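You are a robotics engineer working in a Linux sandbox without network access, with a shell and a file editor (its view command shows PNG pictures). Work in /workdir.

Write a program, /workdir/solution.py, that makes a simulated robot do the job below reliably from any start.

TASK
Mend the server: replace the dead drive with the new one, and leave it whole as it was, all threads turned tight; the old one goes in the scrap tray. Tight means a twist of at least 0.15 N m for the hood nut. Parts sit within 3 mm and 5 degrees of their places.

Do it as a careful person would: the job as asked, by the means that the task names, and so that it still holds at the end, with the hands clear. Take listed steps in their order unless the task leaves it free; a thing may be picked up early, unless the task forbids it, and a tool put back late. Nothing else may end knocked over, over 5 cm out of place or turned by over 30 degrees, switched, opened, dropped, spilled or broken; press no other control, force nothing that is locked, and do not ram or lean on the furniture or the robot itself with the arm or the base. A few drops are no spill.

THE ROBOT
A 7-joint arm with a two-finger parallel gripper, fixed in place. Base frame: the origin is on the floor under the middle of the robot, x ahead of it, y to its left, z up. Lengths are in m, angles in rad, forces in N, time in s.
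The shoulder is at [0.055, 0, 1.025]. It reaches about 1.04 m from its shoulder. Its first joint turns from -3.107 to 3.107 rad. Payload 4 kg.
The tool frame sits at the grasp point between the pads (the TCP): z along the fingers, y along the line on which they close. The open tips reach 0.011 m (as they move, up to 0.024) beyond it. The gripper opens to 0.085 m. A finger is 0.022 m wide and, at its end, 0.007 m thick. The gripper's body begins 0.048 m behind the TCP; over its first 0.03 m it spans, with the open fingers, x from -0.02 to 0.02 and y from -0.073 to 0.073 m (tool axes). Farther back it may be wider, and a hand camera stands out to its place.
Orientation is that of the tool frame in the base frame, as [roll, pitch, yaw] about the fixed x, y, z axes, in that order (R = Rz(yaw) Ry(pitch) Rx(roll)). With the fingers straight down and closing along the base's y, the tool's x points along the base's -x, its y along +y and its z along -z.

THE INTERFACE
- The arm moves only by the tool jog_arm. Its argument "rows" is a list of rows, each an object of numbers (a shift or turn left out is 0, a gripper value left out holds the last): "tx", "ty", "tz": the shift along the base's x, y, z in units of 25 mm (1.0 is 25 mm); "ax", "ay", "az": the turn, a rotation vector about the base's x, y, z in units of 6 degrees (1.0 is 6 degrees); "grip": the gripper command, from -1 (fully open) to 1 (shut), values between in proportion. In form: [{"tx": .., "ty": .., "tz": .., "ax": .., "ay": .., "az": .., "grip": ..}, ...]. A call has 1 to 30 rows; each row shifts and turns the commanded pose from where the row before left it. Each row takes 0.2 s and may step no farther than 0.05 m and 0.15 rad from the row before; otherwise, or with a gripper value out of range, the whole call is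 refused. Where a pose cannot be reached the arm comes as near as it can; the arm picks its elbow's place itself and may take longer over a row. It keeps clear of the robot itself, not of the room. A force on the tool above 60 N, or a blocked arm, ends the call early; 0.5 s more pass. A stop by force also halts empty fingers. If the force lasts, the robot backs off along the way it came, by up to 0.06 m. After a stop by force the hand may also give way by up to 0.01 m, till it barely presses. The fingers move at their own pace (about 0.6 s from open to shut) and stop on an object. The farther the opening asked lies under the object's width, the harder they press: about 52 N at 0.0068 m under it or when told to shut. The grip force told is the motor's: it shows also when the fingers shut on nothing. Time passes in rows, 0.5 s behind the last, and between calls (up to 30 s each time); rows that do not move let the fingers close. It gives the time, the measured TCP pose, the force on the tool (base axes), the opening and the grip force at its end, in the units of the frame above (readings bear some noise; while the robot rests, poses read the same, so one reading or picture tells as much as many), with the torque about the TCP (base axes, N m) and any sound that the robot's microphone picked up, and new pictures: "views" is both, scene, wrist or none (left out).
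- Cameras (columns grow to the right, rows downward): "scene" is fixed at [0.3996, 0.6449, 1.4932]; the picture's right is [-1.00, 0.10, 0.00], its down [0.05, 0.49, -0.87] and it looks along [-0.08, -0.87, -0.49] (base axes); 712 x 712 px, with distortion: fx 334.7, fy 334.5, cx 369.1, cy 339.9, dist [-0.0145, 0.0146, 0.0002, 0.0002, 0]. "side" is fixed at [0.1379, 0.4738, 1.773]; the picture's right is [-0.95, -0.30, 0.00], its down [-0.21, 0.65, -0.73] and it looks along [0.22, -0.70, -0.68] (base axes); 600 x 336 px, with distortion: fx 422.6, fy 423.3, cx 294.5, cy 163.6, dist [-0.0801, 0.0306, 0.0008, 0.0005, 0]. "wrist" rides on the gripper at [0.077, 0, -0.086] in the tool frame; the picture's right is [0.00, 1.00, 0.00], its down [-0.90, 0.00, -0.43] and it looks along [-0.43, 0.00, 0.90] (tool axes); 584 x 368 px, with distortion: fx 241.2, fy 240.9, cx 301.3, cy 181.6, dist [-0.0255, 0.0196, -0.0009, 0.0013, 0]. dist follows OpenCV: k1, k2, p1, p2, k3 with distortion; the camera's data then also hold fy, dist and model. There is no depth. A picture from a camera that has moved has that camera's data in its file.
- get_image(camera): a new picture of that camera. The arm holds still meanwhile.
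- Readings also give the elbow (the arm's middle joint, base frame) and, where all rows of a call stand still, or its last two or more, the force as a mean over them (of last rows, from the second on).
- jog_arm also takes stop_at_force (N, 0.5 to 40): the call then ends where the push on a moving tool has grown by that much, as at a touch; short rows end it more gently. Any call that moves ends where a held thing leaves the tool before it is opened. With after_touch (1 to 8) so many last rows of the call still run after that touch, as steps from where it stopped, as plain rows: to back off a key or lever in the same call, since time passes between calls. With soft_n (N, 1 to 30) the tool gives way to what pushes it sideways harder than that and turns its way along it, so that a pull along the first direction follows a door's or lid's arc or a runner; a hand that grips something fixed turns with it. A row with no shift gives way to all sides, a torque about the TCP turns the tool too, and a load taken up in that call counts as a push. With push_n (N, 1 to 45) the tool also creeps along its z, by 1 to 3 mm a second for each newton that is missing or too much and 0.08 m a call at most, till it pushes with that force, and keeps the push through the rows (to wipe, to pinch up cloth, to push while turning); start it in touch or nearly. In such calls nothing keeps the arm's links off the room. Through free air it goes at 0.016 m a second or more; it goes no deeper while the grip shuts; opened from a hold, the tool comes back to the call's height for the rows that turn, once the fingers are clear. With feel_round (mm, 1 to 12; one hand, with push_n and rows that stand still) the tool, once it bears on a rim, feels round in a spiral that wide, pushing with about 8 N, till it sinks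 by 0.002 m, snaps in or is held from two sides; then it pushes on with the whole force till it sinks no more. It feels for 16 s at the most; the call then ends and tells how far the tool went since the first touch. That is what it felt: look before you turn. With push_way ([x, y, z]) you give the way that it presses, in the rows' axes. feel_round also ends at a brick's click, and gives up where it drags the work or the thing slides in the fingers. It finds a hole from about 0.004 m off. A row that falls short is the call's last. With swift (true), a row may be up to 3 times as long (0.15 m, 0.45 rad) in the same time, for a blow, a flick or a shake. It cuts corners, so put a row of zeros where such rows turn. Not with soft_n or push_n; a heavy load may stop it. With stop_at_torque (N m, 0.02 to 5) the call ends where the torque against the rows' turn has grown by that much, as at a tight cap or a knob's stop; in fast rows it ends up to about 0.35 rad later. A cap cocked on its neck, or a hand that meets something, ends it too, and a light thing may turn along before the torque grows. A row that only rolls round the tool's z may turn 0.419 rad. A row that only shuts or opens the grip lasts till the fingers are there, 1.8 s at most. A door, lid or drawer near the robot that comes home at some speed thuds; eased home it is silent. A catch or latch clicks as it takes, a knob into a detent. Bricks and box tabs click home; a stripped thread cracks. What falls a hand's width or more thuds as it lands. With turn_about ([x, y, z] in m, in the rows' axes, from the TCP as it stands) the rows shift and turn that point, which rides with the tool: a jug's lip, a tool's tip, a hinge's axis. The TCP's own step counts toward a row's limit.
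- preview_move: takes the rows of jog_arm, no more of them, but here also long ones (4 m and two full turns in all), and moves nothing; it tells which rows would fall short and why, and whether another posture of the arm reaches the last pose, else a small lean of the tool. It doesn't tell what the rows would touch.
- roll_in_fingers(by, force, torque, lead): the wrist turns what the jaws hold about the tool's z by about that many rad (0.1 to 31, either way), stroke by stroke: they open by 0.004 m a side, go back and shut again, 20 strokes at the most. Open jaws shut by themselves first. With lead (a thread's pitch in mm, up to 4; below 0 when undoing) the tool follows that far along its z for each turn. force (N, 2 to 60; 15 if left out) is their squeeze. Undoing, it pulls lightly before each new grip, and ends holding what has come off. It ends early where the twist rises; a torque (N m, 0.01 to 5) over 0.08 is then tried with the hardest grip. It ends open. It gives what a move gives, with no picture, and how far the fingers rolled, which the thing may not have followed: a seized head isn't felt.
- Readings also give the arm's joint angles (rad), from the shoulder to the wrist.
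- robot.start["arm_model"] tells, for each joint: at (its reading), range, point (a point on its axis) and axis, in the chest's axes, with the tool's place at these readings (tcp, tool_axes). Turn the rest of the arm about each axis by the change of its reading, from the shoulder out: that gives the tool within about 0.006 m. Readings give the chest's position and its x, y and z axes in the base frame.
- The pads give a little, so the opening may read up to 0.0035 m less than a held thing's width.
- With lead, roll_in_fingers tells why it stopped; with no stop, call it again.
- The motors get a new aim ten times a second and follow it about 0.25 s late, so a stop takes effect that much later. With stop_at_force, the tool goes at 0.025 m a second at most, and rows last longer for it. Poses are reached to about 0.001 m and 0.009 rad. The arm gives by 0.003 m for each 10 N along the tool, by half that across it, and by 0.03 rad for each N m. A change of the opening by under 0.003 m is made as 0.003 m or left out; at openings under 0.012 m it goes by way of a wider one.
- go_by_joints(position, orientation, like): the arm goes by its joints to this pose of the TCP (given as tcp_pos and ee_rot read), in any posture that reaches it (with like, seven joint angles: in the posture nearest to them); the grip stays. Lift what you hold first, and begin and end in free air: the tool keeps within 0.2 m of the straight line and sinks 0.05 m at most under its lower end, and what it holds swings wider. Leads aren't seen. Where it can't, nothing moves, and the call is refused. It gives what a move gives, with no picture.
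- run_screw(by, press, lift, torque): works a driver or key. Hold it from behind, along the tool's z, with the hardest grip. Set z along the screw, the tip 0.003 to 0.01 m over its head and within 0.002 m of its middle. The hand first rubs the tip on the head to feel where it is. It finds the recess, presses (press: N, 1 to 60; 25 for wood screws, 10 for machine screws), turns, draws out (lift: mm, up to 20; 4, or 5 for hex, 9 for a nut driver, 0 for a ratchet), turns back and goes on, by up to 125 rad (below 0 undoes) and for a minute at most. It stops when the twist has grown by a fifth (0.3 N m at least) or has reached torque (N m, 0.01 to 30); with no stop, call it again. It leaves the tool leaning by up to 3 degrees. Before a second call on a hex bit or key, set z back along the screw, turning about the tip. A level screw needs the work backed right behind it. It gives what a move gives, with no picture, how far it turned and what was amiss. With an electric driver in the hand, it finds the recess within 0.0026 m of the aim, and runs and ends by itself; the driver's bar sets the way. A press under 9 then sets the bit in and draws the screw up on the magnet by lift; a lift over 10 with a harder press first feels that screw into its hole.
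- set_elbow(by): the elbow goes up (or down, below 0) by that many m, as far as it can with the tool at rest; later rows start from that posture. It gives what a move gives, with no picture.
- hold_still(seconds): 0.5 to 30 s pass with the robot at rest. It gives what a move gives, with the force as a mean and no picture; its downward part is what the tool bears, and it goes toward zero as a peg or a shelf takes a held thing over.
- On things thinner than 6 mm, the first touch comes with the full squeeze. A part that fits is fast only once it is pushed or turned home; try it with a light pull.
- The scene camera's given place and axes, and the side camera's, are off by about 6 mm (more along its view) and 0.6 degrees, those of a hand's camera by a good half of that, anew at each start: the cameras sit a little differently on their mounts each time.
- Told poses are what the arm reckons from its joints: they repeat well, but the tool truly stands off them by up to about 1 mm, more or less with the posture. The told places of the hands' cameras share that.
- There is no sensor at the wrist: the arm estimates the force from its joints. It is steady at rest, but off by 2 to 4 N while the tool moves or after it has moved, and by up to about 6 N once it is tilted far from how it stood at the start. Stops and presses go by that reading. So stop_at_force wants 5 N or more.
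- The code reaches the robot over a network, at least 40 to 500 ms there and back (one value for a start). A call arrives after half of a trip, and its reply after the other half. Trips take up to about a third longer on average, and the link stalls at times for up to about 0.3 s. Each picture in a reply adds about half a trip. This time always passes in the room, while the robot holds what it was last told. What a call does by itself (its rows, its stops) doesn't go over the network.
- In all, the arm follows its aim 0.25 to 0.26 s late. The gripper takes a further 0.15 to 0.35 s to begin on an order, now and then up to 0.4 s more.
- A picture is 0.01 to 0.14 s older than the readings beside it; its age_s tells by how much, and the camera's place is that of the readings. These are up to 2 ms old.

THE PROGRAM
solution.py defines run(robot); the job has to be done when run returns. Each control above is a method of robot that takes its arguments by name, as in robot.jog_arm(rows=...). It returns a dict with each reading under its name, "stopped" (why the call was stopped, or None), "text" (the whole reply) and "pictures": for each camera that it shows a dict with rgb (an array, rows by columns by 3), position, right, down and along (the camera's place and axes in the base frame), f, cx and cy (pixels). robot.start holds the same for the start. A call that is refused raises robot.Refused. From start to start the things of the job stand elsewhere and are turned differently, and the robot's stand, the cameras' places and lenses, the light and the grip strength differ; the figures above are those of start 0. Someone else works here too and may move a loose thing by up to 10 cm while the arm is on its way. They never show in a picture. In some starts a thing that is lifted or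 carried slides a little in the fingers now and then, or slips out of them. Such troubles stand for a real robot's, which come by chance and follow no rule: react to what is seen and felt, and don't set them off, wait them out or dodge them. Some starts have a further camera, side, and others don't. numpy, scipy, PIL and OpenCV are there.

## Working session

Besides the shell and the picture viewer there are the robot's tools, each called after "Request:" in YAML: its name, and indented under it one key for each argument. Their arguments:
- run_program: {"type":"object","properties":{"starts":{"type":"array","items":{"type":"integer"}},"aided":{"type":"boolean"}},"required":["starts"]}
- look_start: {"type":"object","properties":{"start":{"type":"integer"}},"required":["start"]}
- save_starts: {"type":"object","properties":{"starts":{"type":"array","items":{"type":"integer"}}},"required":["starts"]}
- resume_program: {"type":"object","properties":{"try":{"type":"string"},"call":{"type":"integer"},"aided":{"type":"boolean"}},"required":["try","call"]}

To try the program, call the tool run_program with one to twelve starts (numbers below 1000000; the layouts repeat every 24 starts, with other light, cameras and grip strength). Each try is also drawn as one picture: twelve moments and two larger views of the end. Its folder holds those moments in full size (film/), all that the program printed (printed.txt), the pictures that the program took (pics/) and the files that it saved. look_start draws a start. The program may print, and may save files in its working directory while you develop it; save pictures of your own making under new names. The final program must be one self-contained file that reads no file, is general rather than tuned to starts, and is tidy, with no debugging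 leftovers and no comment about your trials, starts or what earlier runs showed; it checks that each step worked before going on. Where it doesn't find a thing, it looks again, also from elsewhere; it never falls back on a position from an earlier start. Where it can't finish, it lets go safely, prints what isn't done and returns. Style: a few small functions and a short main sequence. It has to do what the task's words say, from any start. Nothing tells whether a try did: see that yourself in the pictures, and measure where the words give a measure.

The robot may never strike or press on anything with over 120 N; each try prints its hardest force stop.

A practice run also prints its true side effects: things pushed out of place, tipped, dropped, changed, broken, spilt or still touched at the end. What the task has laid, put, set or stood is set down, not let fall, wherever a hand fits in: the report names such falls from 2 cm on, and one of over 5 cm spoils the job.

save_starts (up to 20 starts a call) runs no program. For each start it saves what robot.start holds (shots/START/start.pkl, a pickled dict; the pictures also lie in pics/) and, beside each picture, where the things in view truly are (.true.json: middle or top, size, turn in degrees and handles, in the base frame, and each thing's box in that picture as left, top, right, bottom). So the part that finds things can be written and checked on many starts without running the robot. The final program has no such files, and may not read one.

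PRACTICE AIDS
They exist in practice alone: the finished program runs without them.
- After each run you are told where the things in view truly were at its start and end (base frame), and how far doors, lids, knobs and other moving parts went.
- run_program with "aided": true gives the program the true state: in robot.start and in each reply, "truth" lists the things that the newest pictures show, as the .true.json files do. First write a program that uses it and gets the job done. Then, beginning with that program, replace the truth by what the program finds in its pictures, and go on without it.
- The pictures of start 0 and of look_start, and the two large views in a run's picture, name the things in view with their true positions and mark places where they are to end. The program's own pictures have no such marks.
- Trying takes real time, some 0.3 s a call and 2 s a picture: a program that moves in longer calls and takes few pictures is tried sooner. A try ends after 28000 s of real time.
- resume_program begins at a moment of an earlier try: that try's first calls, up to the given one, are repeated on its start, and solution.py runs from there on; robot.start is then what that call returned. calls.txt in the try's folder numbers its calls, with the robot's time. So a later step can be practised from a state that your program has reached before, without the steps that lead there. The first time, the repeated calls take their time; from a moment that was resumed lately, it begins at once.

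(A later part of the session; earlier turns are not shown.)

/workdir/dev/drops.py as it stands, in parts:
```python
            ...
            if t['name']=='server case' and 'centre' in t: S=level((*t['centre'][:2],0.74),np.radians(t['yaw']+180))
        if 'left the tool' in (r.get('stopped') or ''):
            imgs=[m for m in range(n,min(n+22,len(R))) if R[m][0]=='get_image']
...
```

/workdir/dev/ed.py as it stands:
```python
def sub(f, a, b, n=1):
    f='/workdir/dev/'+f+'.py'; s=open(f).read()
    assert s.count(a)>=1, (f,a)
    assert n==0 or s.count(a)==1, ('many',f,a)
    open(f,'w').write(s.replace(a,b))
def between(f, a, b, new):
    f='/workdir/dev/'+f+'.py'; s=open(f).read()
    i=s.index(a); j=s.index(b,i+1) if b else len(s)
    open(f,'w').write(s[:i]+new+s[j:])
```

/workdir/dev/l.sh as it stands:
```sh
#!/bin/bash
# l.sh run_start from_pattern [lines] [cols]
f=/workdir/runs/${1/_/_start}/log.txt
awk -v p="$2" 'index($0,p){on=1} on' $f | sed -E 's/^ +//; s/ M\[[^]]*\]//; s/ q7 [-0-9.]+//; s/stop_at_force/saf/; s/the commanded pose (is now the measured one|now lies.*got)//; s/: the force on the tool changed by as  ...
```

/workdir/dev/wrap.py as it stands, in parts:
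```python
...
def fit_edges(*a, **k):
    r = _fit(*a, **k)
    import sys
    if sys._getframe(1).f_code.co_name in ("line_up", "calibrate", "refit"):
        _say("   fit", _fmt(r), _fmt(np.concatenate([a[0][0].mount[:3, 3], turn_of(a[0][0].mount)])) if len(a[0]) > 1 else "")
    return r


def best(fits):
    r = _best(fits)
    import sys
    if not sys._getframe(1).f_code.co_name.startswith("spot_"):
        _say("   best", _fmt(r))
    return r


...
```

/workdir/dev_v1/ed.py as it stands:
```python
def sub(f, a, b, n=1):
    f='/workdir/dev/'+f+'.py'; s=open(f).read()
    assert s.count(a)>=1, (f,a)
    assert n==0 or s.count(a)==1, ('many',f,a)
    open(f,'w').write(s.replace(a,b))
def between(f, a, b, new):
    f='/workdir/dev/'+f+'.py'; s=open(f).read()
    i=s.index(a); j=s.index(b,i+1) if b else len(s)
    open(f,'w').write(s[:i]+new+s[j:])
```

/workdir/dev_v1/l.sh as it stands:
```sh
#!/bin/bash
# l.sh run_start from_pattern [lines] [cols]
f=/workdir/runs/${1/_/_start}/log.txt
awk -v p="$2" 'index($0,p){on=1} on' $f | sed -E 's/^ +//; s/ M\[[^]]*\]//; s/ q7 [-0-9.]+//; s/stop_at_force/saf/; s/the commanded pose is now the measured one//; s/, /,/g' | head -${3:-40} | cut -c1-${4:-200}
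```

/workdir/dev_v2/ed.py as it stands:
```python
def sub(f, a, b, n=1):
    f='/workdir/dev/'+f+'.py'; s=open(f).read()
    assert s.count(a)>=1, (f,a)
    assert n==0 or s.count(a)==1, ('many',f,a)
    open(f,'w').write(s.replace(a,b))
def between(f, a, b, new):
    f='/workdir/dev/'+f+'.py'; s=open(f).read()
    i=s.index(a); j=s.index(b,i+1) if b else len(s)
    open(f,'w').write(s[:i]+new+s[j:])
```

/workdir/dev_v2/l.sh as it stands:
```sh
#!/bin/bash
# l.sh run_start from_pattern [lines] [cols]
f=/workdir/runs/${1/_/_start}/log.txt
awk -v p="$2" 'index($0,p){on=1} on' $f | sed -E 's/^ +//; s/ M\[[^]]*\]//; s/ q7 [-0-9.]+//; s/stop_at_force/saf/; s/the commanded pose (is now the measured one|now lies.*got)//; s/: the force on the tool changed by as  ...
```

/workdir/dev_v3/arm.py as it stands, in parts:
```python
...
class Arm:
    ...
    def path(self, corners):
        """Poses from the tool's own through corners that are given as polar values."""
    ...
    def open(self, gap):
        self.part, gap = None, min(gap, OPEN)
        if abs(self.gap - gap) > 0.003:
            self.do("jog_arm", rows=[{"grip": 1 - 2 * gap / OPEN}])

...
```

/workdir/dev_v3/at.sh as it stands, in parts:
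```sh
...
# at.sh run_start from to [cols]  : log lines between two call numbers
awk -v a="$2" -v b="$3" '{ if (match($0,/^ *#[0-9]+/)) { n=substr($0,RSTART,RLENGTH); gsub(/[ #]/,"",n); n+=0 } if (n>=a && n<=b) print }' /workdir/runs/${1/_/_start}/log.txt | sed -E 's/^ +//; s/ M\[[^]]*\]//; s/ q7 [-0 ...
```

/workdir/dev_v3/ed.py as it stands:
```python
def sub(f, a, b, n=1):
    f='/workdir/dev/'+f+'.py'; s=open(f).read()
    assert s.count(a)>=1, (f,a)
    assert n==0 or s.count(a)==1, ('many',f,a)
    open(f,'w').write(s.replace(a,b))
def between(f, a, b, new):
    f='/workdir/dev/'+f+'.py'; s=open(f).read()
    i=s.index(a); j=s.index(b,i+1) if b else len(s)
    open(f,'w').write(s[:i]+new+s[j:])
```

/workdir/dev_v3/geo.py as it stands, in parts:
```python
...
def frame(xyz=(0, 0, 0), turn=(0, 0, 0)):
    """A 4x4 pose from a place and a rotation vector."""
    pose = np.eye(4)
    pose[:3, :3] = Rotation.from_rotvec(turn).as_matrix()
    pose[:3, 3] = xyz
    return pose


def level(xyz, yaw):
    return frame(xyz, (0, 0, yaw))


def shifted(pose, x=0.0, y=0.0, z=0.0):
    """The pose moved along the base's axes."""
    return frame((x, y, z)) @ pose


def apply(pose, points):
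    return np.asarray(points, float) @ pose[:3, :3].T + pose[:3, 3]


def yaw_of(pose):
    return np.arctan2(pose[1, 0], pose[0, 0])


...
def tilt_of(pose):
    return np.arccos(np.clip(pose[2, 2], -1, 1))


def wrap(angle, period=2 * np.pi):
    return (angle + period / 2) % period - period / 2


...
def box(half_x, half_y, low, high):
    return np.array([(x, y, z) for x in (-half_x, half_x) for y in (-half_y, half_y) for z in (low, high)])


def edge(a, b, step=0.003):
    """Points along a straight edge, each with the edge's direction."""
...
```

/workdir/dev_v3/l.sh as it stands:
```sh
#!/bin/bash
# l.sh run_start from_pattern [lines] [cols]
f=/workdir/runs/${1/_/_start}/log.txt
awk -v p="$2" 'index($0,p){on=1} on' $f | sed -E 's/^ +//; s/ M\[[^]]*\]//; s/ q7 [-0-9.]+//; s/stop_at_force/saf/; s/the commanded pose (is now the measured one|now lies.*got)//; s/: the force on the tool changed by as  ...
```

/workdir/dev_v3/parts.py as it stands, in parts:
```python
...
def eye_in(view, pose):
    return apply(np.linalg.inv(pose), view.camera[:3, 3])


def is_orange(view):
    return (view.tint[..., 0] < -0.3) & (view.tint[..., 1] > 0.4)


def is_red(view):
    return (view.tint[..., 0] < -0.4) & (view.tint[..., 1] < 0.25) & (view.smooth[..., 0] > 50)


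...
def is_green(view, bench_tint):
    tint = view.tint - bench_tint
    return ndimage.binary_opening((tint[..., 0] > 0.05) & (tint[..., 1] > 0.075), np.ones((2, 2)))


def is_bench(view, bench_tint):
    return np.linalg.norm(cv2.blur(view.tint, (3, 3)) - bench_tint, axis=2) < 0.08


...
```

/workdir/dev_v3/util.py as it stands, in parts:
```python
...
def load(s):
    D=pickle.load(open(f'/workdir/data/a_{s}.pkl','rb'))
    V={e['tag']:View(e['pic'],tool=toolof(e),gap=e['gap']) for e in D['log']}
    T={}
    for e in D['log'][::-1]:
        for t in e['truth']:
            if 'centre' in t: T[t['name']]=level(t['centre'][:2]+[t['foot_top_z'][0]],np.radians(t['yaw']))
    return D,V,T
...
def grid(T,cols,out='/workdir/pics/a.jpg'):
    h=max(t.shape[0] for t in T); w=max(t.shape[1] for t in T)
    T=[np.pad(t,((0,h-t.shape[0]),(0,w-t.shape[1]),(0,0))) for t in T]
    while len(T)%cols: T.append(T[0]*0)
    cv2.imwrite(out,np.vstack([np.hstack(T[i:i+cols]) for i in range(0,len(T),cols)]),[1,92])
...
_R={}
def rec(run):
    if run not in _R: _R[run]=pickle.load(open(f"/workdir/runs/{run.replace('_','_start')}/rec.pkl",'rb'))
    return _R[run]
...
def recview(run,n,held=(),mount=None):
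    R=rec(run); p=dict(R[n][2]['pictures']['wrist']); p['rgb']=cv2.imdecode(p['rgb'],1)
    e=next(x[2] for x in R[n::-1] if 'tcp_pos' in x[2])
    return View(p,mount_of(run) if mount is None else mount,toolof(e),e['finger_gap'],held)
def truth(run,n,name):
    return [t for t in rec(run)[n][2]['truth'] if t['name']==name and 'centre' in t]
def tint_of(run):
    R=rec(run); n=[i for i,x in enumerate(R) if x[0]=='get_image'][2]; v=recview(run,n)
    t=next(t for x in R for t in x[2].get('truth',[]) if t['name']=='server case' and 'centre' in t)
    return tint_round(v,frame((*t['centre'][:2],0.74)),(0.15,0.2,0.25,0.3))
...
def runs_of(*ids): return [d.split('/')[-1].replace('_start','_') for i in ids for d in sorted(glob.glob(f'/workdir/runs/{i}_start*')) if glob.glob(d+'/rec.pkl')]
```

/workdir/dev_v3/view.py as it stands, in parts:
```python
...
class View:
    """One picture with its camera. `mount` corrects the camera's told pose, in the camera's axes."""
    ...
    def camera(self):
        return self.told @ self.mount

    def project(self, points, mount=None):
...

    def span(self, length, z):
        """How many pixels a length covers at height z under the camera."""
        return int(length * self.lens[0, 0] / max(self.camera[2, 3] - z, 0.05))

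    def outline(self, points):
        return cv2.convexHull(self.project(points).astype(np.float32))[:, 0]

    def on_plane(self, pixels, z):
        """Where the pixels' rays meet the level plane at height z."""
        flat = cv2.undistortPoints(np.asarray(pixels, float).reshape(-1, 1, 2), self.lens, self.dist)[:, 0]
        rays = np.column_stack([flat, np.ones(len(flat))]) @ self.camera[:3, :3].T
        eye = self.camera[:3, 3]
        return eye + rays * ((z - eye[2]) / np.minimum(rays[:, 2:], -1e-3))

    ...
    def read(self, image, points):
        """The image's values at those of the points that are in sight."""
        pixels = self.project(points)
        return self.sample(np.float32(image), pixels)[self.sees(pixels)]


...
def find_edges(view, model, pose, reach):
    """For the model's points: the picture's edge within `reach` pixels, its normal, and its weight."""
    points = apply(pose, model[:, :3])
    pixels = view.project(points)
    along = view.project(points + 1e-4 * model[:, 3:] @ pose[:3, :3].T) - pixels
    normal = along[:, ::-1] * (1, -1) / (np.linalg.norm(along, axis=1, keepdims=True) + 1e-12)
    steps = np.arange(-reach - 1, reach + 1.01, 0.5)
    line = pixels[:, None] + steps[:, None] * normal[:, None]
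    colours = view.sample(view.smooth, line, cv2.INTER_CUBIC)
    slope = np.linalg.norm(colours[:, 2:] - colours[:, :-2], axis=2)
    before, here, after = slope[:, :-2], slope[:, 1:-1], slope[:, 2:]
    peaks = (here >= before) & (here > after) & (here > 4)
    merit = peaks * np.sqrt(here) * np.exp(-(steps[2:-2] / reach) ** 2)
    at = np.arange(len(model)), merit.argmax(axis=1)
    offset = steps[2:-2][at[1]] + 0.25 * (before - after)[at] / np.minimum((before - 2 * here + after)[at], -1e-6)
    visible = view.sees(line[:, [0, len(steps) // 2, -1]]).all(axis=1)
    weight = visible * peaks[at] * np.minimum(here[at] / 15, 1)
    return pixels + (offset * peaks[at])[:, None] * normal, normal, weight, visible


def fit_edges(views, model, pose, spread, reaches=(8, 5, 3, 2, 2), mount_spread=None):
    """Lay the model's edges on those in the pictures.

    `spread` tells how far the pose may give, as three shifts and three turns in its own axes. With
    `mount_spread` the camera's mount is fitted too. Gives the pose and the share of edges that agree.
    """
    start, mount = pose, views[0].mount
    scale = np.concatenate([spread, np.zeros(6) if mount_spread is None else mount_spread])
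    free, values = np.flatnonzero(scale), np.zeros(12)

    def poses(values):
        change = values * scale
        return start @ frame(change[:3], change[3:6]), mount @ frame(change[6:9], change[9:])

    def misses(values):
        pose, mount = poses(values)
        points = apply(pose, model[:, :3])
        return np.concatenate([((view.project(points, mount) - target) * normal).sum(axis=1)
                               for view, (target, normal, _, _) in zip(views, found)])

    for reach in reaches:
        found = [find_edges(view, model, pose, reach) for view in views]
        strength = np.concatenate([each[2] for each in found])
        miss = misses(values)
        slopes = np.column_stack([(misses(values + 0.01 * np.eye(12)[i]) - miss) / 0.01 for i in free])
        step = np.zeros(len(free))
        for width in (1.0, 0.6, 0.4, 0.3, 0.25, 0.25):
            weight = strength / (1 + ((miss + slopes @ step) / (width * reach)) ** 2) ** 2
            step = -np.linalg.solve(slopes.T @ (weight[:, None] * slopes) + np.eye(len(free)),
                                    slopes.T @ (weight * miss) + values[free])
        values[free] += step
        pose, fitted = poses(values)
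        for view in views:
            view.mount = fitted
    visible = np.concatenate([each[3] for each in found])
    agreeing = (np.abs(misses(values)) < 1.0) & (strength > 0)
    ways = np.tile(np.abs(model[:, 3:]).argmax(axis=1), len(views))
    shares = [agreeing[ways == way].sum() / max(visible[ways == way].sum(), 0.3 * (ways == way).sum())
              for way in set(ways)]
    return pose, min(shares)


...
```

View /workdir/pics/a.jpg

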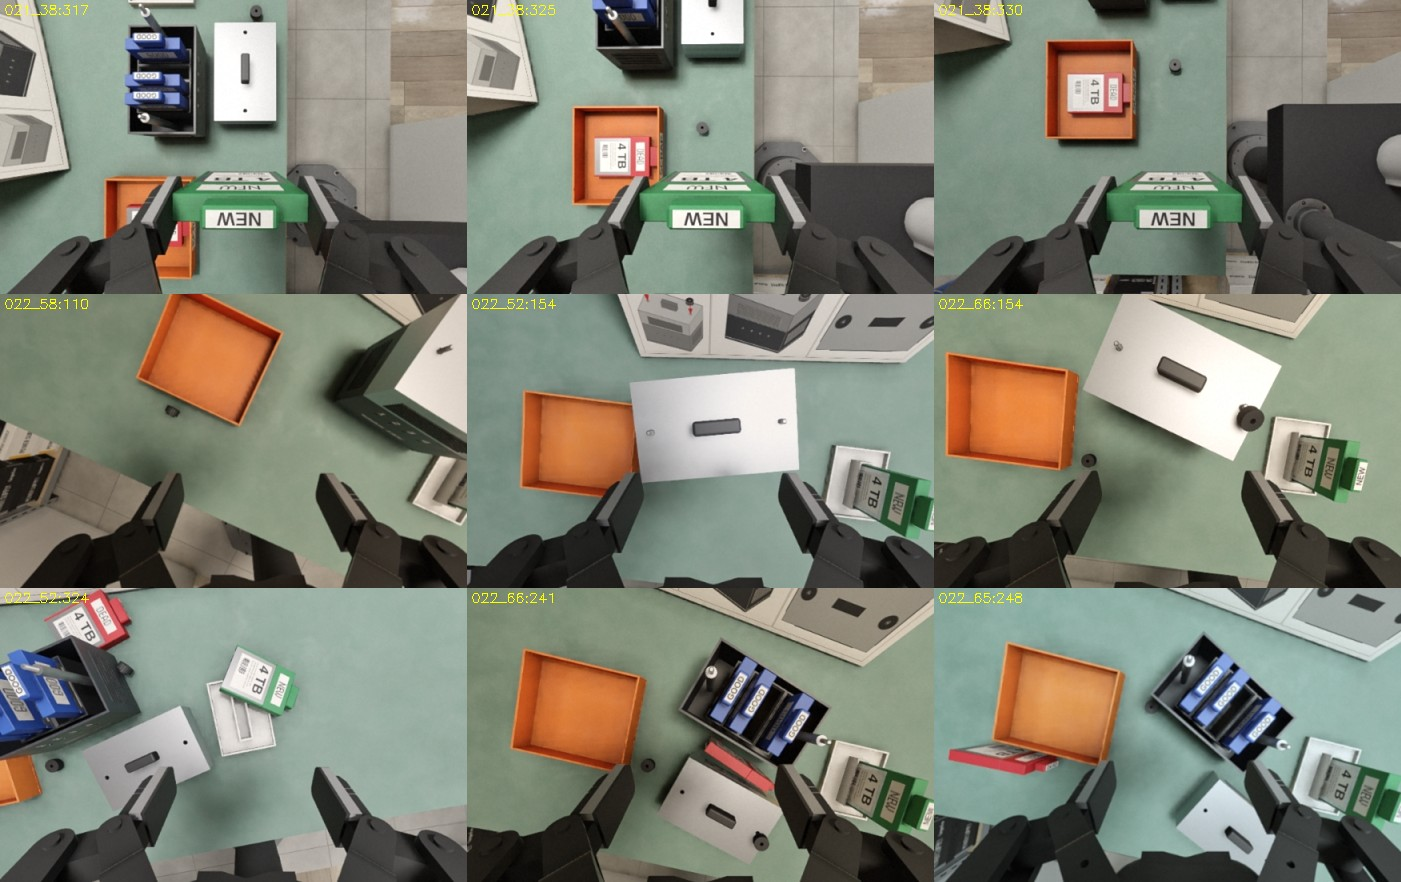

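```bash
cd /workdir; cat > dev/moves.py <<'E'
exec(open('/workdir/dev/util.py').read())
for run in runs_of(*sys.argv[1:]):
    R=rec(run); last={}; out=[]; near={}
    for n,(name,k,r) in enumerate(R):
        if 'tcp_pos' in r:
            p=np.array(r['tcp_pos'])
            for key,(c,m) in last.items():
                if np.linalg.norm(p-c)<0.075 and (r['grip_force']>5 or name=='roll_in_fingers'): near[key]=n
        T=[t for t in r.get('truth') or [] if 'centre' in t and t['name']!='server drive']
        nuts=[t for t in T if t['name']=='hood nut']
        for t in T:
            c=np.array(t['centre']); key=t['name']
            if key=='hood nut':
                if c[2]>0.76: continue
                ks=[q for q in last if q.startswith('nut')]
                same=[q for q in ks if np.linalg.norm(last[q][0]-c)<0.004]
                if same: last[same[0]]=(c,n); continue
                if np.linalg.norm(p-c)>0.06 and len(ks): out.append(f"#{n} nut new at {c[:2].round(3).tolist()} tcp d={np.linalg.norm(p-c):.2f}")
                last[f'nut{len(ks)}']=(c,n); continue
            if key in last and np.linalg.norm(c-last[key][0])>0.008 and near.get(key,-1)<last[key][1]-1 and abs(c[2]-last[key][0][2])<0.003 and not any(near.get(q,-1)>=last[key][1]-1 for q in ('server hood',) if key in('server case','dead drive','new drive')):
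                out.append(f"#{last[key][1]}-{n} {key} by {np.linalg.norm(c-last[key][0])*100:.1f} cm tcp d={np.linalg.norm(p-c):.2f}")
            last[key]=(c,n)
    if out: print(run,' | '.join(out[:4]))
    _R.pop(run)
E
python3 dev/moves.py 017 020 021; ls runs | cut -d_ -f1 | uniq -c | tr '\n' ' '
```

```text
020_25 #254 nut new at [0.281, -0.426] tcp d=0.10
020_26 #221 nut new at [0.404, -0.338] tcp d=0.11
020_27 #260 nut new at [0.272, -0.485] tcp d=0.12
020_30 #375-376 server hood by 5.1 cm tcp d=0.09
020_31 #243 nut new at [0.336, -0.425] tcp d=0.26
021_36 #220-221 server hood by 13.3 cm tcp d=0.04 | #323-324 new drive by 8.7 cm tcp d=0.04 | #326-327 new drive by 17.7 cm tcp d=0.04 | #329-330 new drive by 8.9 cm tcp d=0.04
021_37 #130 nut new at [-0.049, -0.57] tcp d=0.19 | #174-175 server hood by 13.7 cm tcp d=0.04 | #363 nut new at [0.126, -0.454] tcp d=0.08
021_38 #223-224 server hood by 12.5 cm tcp d=0.04 | #322-323 new drive by 15.5 cm tcp d=0.04 | #326-327 new drive by 11.6 cm tcp d=0.04
021_40 #192-193 server hood by 14.1 cm tcp d=0.04
021_41 #166-167 server hood by 16.2 cm tcp d=0.04 | #172-173 server hood by 41.0 cm tcp d=0.04 | #176-177 server hood by 6.6 cm tcp d=0.04 | #323-324 server hood by 6.3 cm tcp d=0.04
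021_42 #187-188 server hood by 14.6 cm tcp d=0.04 | #324-325 server hood by 7.3 cm tcp d=0.10
021_43 #167-168 server hood by 14.4 cm tcp d=0.04 | #450 nut new at [0.403, -0.308] tcp d=0.10
021_44 #165-166 server hood by 13.9 cm tcp d=0.04 | #177-178 server hood by 34.0 cm tcp d=0.04
021_45 #193-194 server hood by 14.2 cm tcp d=0.04
021_46 #194-195 server hood by 13.5 cm tcp d=0.04
021_47 #192-193 server hood by 14.5 cm tcp d=0.04 | #198-199 server hood by 35.2 cm tcp d=0.04 | #202-203 server hood by 35.0 cm tcp d=0.04 | #312-313 new drive by 26.7 cm tcp d=0.04
      1 003       1 004       1 005       1 006       1 007       1 008       1 009      10 010       4 011       1 012       6 013       1 014       1 015       1 016       8 017       1 018       1 019      12 020      12 021      12 022 
```

```bash
cd /workdir; cat > dev/dropset.py <<'E'
exec(open('/workdir/dev/util.py').read())
# triples of close views after drive drops
out=[]
for run in runs_of('022'):
    R=rec(run); 
    try: tint=tint_of(run)
    except StopIteration: continue
    slips=[n for n,x in enumerate(R) if 'left the tool' in (x[2].get('stopped') or '')][-2:]
    for n,name in zip(slips,('dead drive','new drive')):
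        imgs=[m for m in range(n,len(R)) if R[m][0]=='get_image'][:6]
        T=[t for m in imgs for t in R[m][2]['truth'] if t['name']==name and 'centre' in t]
        if not T or len(imgs)<6: continue
        out.append(dict(run=run,name=name,imgs=imgs,views=[recview(run,m) for m in imgs],truth=T[-1],tint=tint))
    _R.pop(run)
import __main__
pickle.dump([{**o,'views':[(dict(rgb=v.rgb.astype(np.uint8),right=v.told[:3,0],down=v.told[:3,1],along=v.told[:3,2],position=v.told[:3,3],f=v.lens[0,0],fy=v.lens[1,1],cx=v.lens[0,2],cy=v.lens[1,2],dist=v.dist),v.mount,v.tool,0.085) for v in o['views']]} for o in out],open('/workdir/data/drops.pkl','wb'))
T=[]
for o in out:
    v=o['views'][3]; c=np.array(o['truth']['centre']); p=v.project(c[None])[0].astype(int)
    m=is_red(v) if o['name']=='dead drive' else is_green(v,o['tint'])
    im=v.rgb[:,:,::-1].astype(np.uint8); mk=np.dstack([m*255,is_bench(v,o['tint'])*90,m*255]).astype(np.uint8)
    pad=lambda a:np.pad(a,((400,400),(400,400),(0,0)))[np.clip(p[1]+400-70,0,1000):,np.clip(p[0]+400-70,0,1200):][:140,:140]
    t=np.vstack([pad(im),pad(mk)]); cv2.putText(t,o['run'][4:],(2,12),0,0.45,(0,255,255)); T.append(t)
grid(T,10)
E
rm -f pics/a.jpg; python3 dev/dropset.py; grep -h "preview_move" runs/02[01]*/log.txt | sed -E 's/^ *#[0-9]+ //; s/[0-9.]+/N/g' | cut -c1-150 | sort | uniq -c | sort -rn | head -8
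```

```text
(no output)
```

View /workdir/pics/a.jpg

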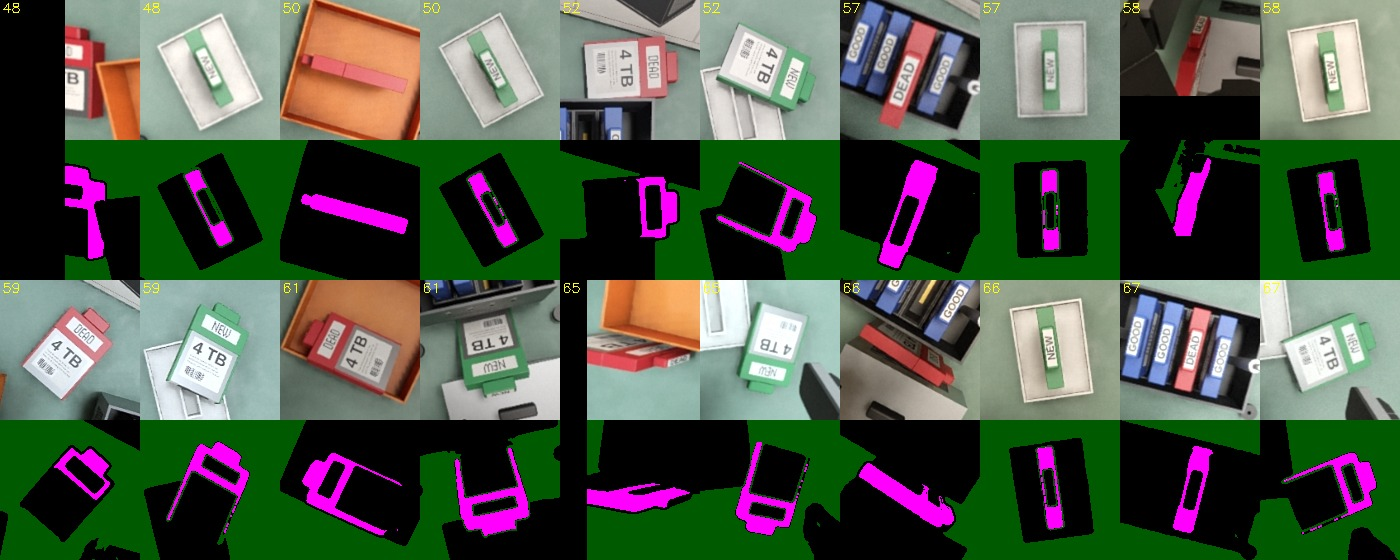

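```bash
cd /workdir; cat > /tmp/m.py <<'E'
exec(open('/workdir/dev/util.py').read())
import time
D=pickle.load(open('/workdir/data/drops.pkl','rb'))
SOL=[box(0.0075,0.036,0,0.1),box(0.006,0.018,0.1,0.115)]
BL=[box(0,y,lo,hi)+(x,0,0) for x in(-0.0075,0.0075) for y,lo,hi in((0.033,0,0.067),(0.025,0.0755,0.092))]+[box(0.0041,0.0155,0.115,0.115),box(0.0075,0.033,0,0)]
ALL=np.array(SOL+BL); MID=np.array([0,0,0.07])
NORM=np.array([(np.ptp(b,axis=0)==0)*np.sign(b[0]-MID) for b in BL])
def paint(view,pose):
    px=np.int32(view.project(apply(pose,ALL))*16)
    facing=((eye_in(view,pose)-ALL[2:,0])*NORM).sum(axis=1)>0
    m=np.zeros_like(view.clear)
    for i in (0,1): cv2.fillConvexPoly(m,cv2.convexHull(px[i]),1,shift=4)
    for p in px[2:][facing]: cv2.fillConvexPoly(m,cv2.convexHull(p),0,shift=4)
    return m&view.clear
def meet(views,masks):
    A,b=np.zeros((3,3)),np.zeros(3)
    for v,m in zip(views,masks):
        M=cv2.moments(m,True)
        if M['m00']<1: continue
        eye=v.camera[:3,3]; d=v.on_plane([(M['m10']/M['m00'],M['m01']/M['m00'])],0.74)[0]-eye; d/=np.linalg.norm(d)
        P=np.eye(3)-np.outer(d,d); A+=P; b+=P@eye
    return np.linalg.lstsq(A,b,rcond=None)[0]
def match(views,masks):
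    def miss(pose):
        drawn=[paint(v,pose) for v in views]
        return -sum(cv2.countNonZero(a&b) for a,b in zip(drawn,masks))/sum(cv2.countNonZero(a|b) for a,b in zip(drawn,masks))
    target=meet(views,masks); starts=[]
    for tilt in np.linspace(0,np.pi,7):
        for yaw,spin in product(np.arange(0,2*np.pi,np.pi/6/max(np.sin(tilt),1e-3)),np.arange(6)*np.pi/6):
            pose=level(target,yaw)@frame(turn=(0,tilt,0))@level(-MID,spin)
            starts.append(shifted(pose,*(target-meet(views,[paint(v,pose) for v in views]))))
    starts.sort(key=miss); fits=[]
    def refine(s,size):
        posed=lambda x:s@frame(MID+x[:3]/25,x[3:])@frame(-MID)
        r=minimize(lambda x:miss(posed(x)),np.zeros(6),method='Nelder-Mead',options=dict(initial_simplex=np.vstack([np.zeros(6),size*np.eye(6)]),xatol=0.005,fatol=0.002))
        return posed(r.x),-r.fun
    p,s=best(refine(s,0.2) for s in starts[:8])
    for _ in range(2): p,s=refine(p,0.08)
    return p,s
if __name__=='__main__':
  T=[]
  for o in D[int(sys.argv[1])::2]:
    views=[View(*a) for a in o['views'][3:]]; c=np.array(o['truth']['centre']); masks=[]
    for v in views:
        m=(is_red(v) if o['name']=='dead drive' else is_green(v,o['tint']))
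        near=np.zeros_like(v.clear); cv2.fillConvexPoly(near,v.outline(c+box(0.08,0.08,-0.05,0.06)).astype(np.int32),1)
        masks.append(np.uint8(m)&near&v.clear)
    if min(m.sum() for m in masks)<50: print(o['run'],o['name'],'out of view'); continue
    t=time.time(); p,s=match(views,masks)
    print(o['run'],o['name'],f"iou {s:.2f} err",np.round((apply(p,[0,0,0.0575])-c)*1000,1),f"tilt {np.degrees(tilt_of(p)):.1f} vs {o['truth']['tilt']} ylevel {np.degrees(np.arcsin(p[2,1])):.1f} yaw {wrap(np.degrees(yaw_of(p))-o['truth']['yaw'],180):.1f} {time.time()-t:.0f}s",flush=True)
E
(python3 /tmp/m.py 0 > /tmp/o0 & python3 /tmp/m.py 1 > /tmp/o1; wait; cat /tmp/o0 /tmp/o1)
```

```text
022_48 dead drive out of view
022_50 dead drive iou 0.89 err [-2.7 -2.4 -2.2] tilt 92.7 vs 90 ylevel 87.3 yaw 0.3 1s
022_52 dead drive iou 0.69 err [-1.  -0.4 -3.1] tilt 92.9 vs 90 ylevel 9.5 yaw -68.2 1s
022_57 dead drive iou 0.84 err [ 0.4 -1.1 -0.9] tilt 6.3 vs 6 ylevel -6.2 yaw 0.2 1s
022_58 dead drive out of view
022_59 dead drive iou 0.63 err [ 1.4 -0.3 -3.8] tilt 93.1 vs 90 ylevel 5.6 yaw -61.0 1s
022_61 dead drive iou 0.87 err [ 0.2 -0.2 -1.6] tilt 91.4 vs 90 ylevel 28.4 yaw 2.4 1s
022_65 dead drive iou 0.80 err [12.4  5.2 -9.9] tilt 93.5 vs 90 ylevel 85.4 yaw -0.9 1s
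022_66 dead drive iou 0.84 err [-1.8  5.4  0.7] tilt 84.3 vs 90 ylevel 79.7 yaw 0.4 1s
022_67 dead drive iou 0.71 err [-1.9 -1.2 -0. ] tilt 1.3 vs 0 ylevel 0.2 yaw 0.0 1s
022_48 new drive iou 0.77 err [ 2.3 -0.  -3. ] tilt 1.6 vs 0 ylevel -0.7 yaw 0.8 1s
022_50 new drive iou 0.79 err [-1.2 -0.2 -1.2] tilt 0.2 vs 0 ylevel 0.2 yaw 0.2 1s
022_52 new drive iou 0.86 err [-0.3  0.1 -3.4] tilt 99.8 vs 100 ylevel -12.7 yaw -1.1 1s
022_57 new drive iou 0.75 err [-1.   1.6 -1.9] tilt 2.6 vs 0 ylevel 2.1 yaw -0.1 1s
022_58 new drive iou 0.75 err [ 0.4 -1.2 -2.2] tilt 2.3 vs 0 ylevel 2.3 yaw 0.2 1s
022_59 new drive iou 0.84 err [ 0.3 -0.7 -1. ] tilt 100.4 vs 100 ylevel 14.2 yaw -0.9 1s
022_61 new drive iou 0.81 err [ 0.3 -0.9 -2. ] tilt 54.8 vs 53 ylevel 1.0 yaw 1.5 1s
022_65 new drive iou 0.83 err [ 0.9 -0.5  1.2] tilt 89.9 vs 90 ylevel -11.9 yaw 1.3 1s
022_66 new drive iou 0.79 err [-1.6  0.2 -1.2] tilt 1.4 vs 0 ylevel 0.8 yaw 0.4 1s
022_67 new drive iou 0.86 err [-0.8 -0.2 -1.4] tilt 96.9 vs 97 ylevel -0.3 yaw 15.7 1s
```

```bash
cd /workdir; python3 - <<'E'
import sys; sys.path.insert(0,'/workdir/dev')
from ed import *
# fit_edges takes a function of the eye
sub('view','''def fit_edges(views, model, pose, spread, reaches=(8, 5, 3, 2, 2), mount_spread=None):
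    """Lay the model's edges on those in the pictures.
''','''def fit_edges(views, edges, pose, spread, reaches=(8, 5, 3, 2, 2), mount_spread=None):
    """Lay a part's edges on those in the pictures. `edges` gives those that show from a point in its frame.
''')
sub('view','''    start, mount = pose, views[0].mount
''','''    start, mount, models = pose, views[0].mount, [edges(view.eye_in(pose)) for view in views]
''')
sub('view','''        points = apply(pose, model[:, :3])
        return np.concatenate([((view.project(points, mount) - target) * normal).sum(axis=1)
                               for view, (target, normal, _, _) in zip(views, found)])
''','''        return np.concatenate([((view.project(apply(pose, model[:, :3]), mount) - target) * normal).sum(axis=1)
                               for view, model, (target, normal, _, _) in zip(views, models, found)])
''')
sub('view','found = [find_edges(view, model, pose, reach) for view in views]','found = [find_edges(view, model, pose, reach) for view, model in zip(views, models)]')
sub('view','ways = np.tile(np.abs(model[:, 3:]).argmax(axis=1), len(views))','ways = np.abs(np.vstack(models)[:, 3:]).argmax(axis=1)')
sub('view','''    def span(self, length, z):''','''    def eye_in(self, pose):
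        return apply(np.linalg.inv(pose), self.camera[:3, 3])

    def span(self, length, z):''')
E
cat > /tmp/m2.py <<'E'
exec(open('/tmp/m.py').read().split("if __name__")[0])
SIDES=np.array([(0,1,3,2),(4,6,7,5),(0,4,5,1),(2,3,7,6),(1,5,7,3),(0,2,6,4)])
PAN=np.vstack([box(0.0075,0.036,0,0.1)[SIDES],box(0.006,0.018,0.1,0.115)[SIDES[:5]],
  box(0.0075,0.033,0,0.067)[SIDES[[0,1,5]]],box(0.0075,0.025,0.0755,0.092)[SIDES[:2]],box(0.0075,0.027,0.011,0.062)[SIDES[:2]],box(0.0041,0.0155,0.115,0.115)[SIDES[4:5]]])
def facing(P,eye):
    n=np.cross(P[:,1]-P[:,0],P[:,2]-P[:,1]); r=eye-P.mean(axis=1)
    return (n*r).sum(axis=1)/np.linalg.norm(n,axis=1)/np.linalg.norm(r,axis=1)
LEAST=0.2
def drive_edges(eye):
    return np.vstack([edge(p[i-1],p[i],0.002) for p in PAN[facing(PAN,eye)>LEAST] for i in range(4)])
if __name__=='__main__':
  T=[]
  for o in D:
    views=[View(*a) for a in o['views'][3:]]; c=np.array(o['truth']['centre']); masks=[]
    for v in views:
        m=(is_red(v) if o['name']=='dead drive' else is_green(v,o['tint']))
        near=np.zeros_like(v.clear); cv2.fillConvexPoly(near,v.outline(c+box(0.08,0.08,-0.05,0.06)).astype(np.int32),1)
        masks.append(np.uint8(m)&near&v.clear)
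    if min(m.sum() for m in masks)<50: continue
    p0,s=match(views,masks)
    p,sh=fit_edges(views,drive_edges,p0,(0.003,0.003,0.003,0.05,0.05,0.05),(4,3,2,2))
    print(o['run'],o['name'],f"iou {s:.2f} share {sh:.2f} err",np.round((apply(p,[0,0,0.0575])-c)*1000,1),f"tilt {np.degrees(tilt_of(p)):.1f} vs {o['truth']['tilt']} ylevel {np.degrees(np.arcsin(p[2,1])):.1f} yaw {wrap(np.degrees(yaw_of(p))-o['truth']['yaw'],180):.1f}",flush=True)
E
python3 /tmp/m2.py
```

```text
022_48 new drive iou 0.77 share 0.54 err [2.9 0.4 0.6] tilt 2.6 vs 0 ylevel -1.3 yaw 1.0
022_50 dead drive iou 0.89 share 0.76 err [-2.2 -0.8 -0.6] tilt 91.3 vs 90 ylevel 88.0 yaw 0.4
022_50 new drive iou 0.79 share 0.60 err [-0.1  1.2  1.7] tilt 2.1 vs 0 ylevel -0.1 yaw 0.2
022_52 dead drive iou 0.69 share 0.43 err [-0.5 -0.8 -1.5] tilt 90.7 vs 90 ylevel 1.8 yaw -65.7
022_52 new drive iou 0.86 share 0.76 err [-0.3  0.3 -1.9] tilt 100.5 vs 100 ylevel -13.0 yaw -2.2
022_57 dead drive iou 0.84 share 0.64 err [ 0.5 -1.1 -0.4] tilt 6.4 vs 6 ylevel -6.3 yaw 0.4
022_57 new drive iou 0.75 share 0.57 err [-1.4  0.6  0.4] tilt 2.4 vs 0 ylevel 1.0 yaw 0.1
022_58 new drive iou 0.75 share 0.66 err [ 0.6  1.2 -0.4] tilt 0.2 vs 0 ylevel -0.2 yaw 0.4
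022_59 dead drive iou 0.63 share 0.80 err [ 0.2 -1.  -0.3] tilt 88.9 vs 90 ylevel 2.1 yaw 62.4
022_59 new drive iou 0.84 share 0.65 err [ 0.2 -0.9 -0.1] tilt 100.5 vs 100 ylevel 13.3 yaw 0.9
022_61 dead drive iou 0.87 share 0.69 err [-0.  -0.2 -1.6] tilt 89.1 vs 90 ylevel 26.6 yaw -1.8
022_61 new drive iou 0.81 share 0.84 err [-0.2  0.1 -1.5] tilt 53.2 vs 53 ylevel 0.0 yaw -0.2
022_65 dead drive iou 0.80 share 0.59 err [ 7.5  3.9 -8.4] tilt 91.6 vs 90 ylevel 88.2 yaw -0.2
022_65 new drive iou 0.83 share 0.75 err [-0.2  0.5 -2.5] tilt 91.0 vs 90 ylevel -10.9 yaw -5.2
022_66 dead drive iou 0.84 share 0.53 err [ 0.7  3.7 -0.4] tilt 89.3 vs 90 ylevel 83.5 yaw 0.4
022_66 new drive iou 0.79 share 0.58 err [-1.9 -0.5  0.1] tilt 1.9 vs 0 ylevel 0.2 yaw 0.3
022_67 dead drive iou 0.71 share 0.41 err [-1.2 -1.3 -0.2] tilt 1.0 vs 0 ylevel -0.4 yaw -0.0
022_67 new drive iou 0.86 share 0.69 err [-1.  -0.  -1.9] tilt 97.0 vs 97 ylevel -0.2 yaw 14.5
```

```bash
cd /workdir; for r in $(grep -l "> carry_server" runs/02[01]*/log.txt); do echo -n "${r:5:11} "; grep -A60 "> carry_server" $r | grep -E "> carry_server|< find <" | awk '{gsub(/[<>]/,"",$3); if ($2=="carry_server") {split($3,a,","); y=$4; want=1} else if (want) {split($3,b,","); printf "err %.1f %.1f (%s->%s) at %.2f,%.2f | ", (b[1]-a[1])*1000,(b[2]-a[2])*1000,y,$4,a[1],a[2]; want=0}}'; echo; done; dev/l.sh 021_45 "> find_tray" 14 150 | grep -v jog_arm; dev/l.sh 021_44 "> take_new_drive" 60 120 | grep -E "hold_still|saf=15"
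```

```text
020_start25 err 1.4 -0.2 (y-127.6->y52.3) at 0.36,-0.56 | 
020_start27 err 1.4 -0.4 (y-123.5->y56.3) at 0.44,-0.52 | 
020_start29 err 0.6 0.5 (y-123.7->y56.0) at 0.34,-0.56 | 
020_start31 err 0.7 2.2 (y-123.9->y56.2) at 0.35,-0.56 | 
021_start36 err 2.4 -3.9 (y-116.1->y63.7) at 0.35,-0.56 | err -68.1 33.4 (y-116.1->y64.2) at 0.42,-0.59 | err 1.7 -2.2 (y-116.1->y64.1) at 0.42,-0.59 | 
021_start38 err 0.6 2.8 (y0.4->y0.6) at 0.42,0.52 | 
021_start40 err 1.5 -1.7 (y-128.7->y51.3) at 0.41,-0.54 | err 2.0 -4.1 (y-128.7->y51.4) at 0.43,-0.55 | 
021_start45 err 3.3 -4.7 (y-132.9->y47.3) at 0.53,-0.45 | 
021_start46 err 4.1 -7.0 (y-144.6->y35.3) at 0.48,-0.48 | err 1.9 -1.2 (y-144.6->y35.1) at 0.50,-0.50 | 
021_start47 err 3.4 -2.9 (y-136.9->y43.1) at 0.45,-0.52 | err 2.8 -3.3 (y-136.9->y43.8) at 0.47,-0.56 | 
> find_tray
> find scrap tray _ 0.1300 None 0.8500
#216 get_image camera=wrist 
#219 get_image camera=wrist 
best (<0.6768,-0.3262,0.7398 y45.0 t0.000>,0.8245)
#222 get_image camera=wrist 
#225 get_image camera=wrist 
best (<0.6761,-0.3257,0.7398 y44.8 t0.000>,0.8206)
#228 get_image camera=wrist 
#268 t905 hold_still seconds=0.5 p[-0.0012,-0.4997,0.8396] F[0.3,1.9,1.1] gap 0.072 gf 37.7 
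#269 t908 jog_arm x9 saf=15 p[-0.0016,-0.5,0.8726] F[0.7,2.9,-0.8] gap 0.072 gf 36.9 
```

```bash
cd /workdir; cat > /tmp/t.py <<'E'
exec(open('/workdir/dev/util.py').read())
T=[]
for run,n in (('021_45',219),('021_45',216)):
    v=recview(run,n); m=is_orange(v); im=v.rgb[:,:,::-1].astype(np.uint8).copy(); T+= [im,np.dstack([m*255]*3).astype(np.uint8)]
    print(truth(run,n,'scrap tray'))
grid(T,2)
E
rm -f pics/a.jpg; python3 /tmp/t.py
```

```text
[{'name': 'scrap tray', 'centre': [0.679, -0.325, 0.757], 'size': [0.17, 0.15, 0.034], 'yaw': -135.0, 'tilt': 0, 'foot_top_z': [0.74, 0.774]}]
[]
```

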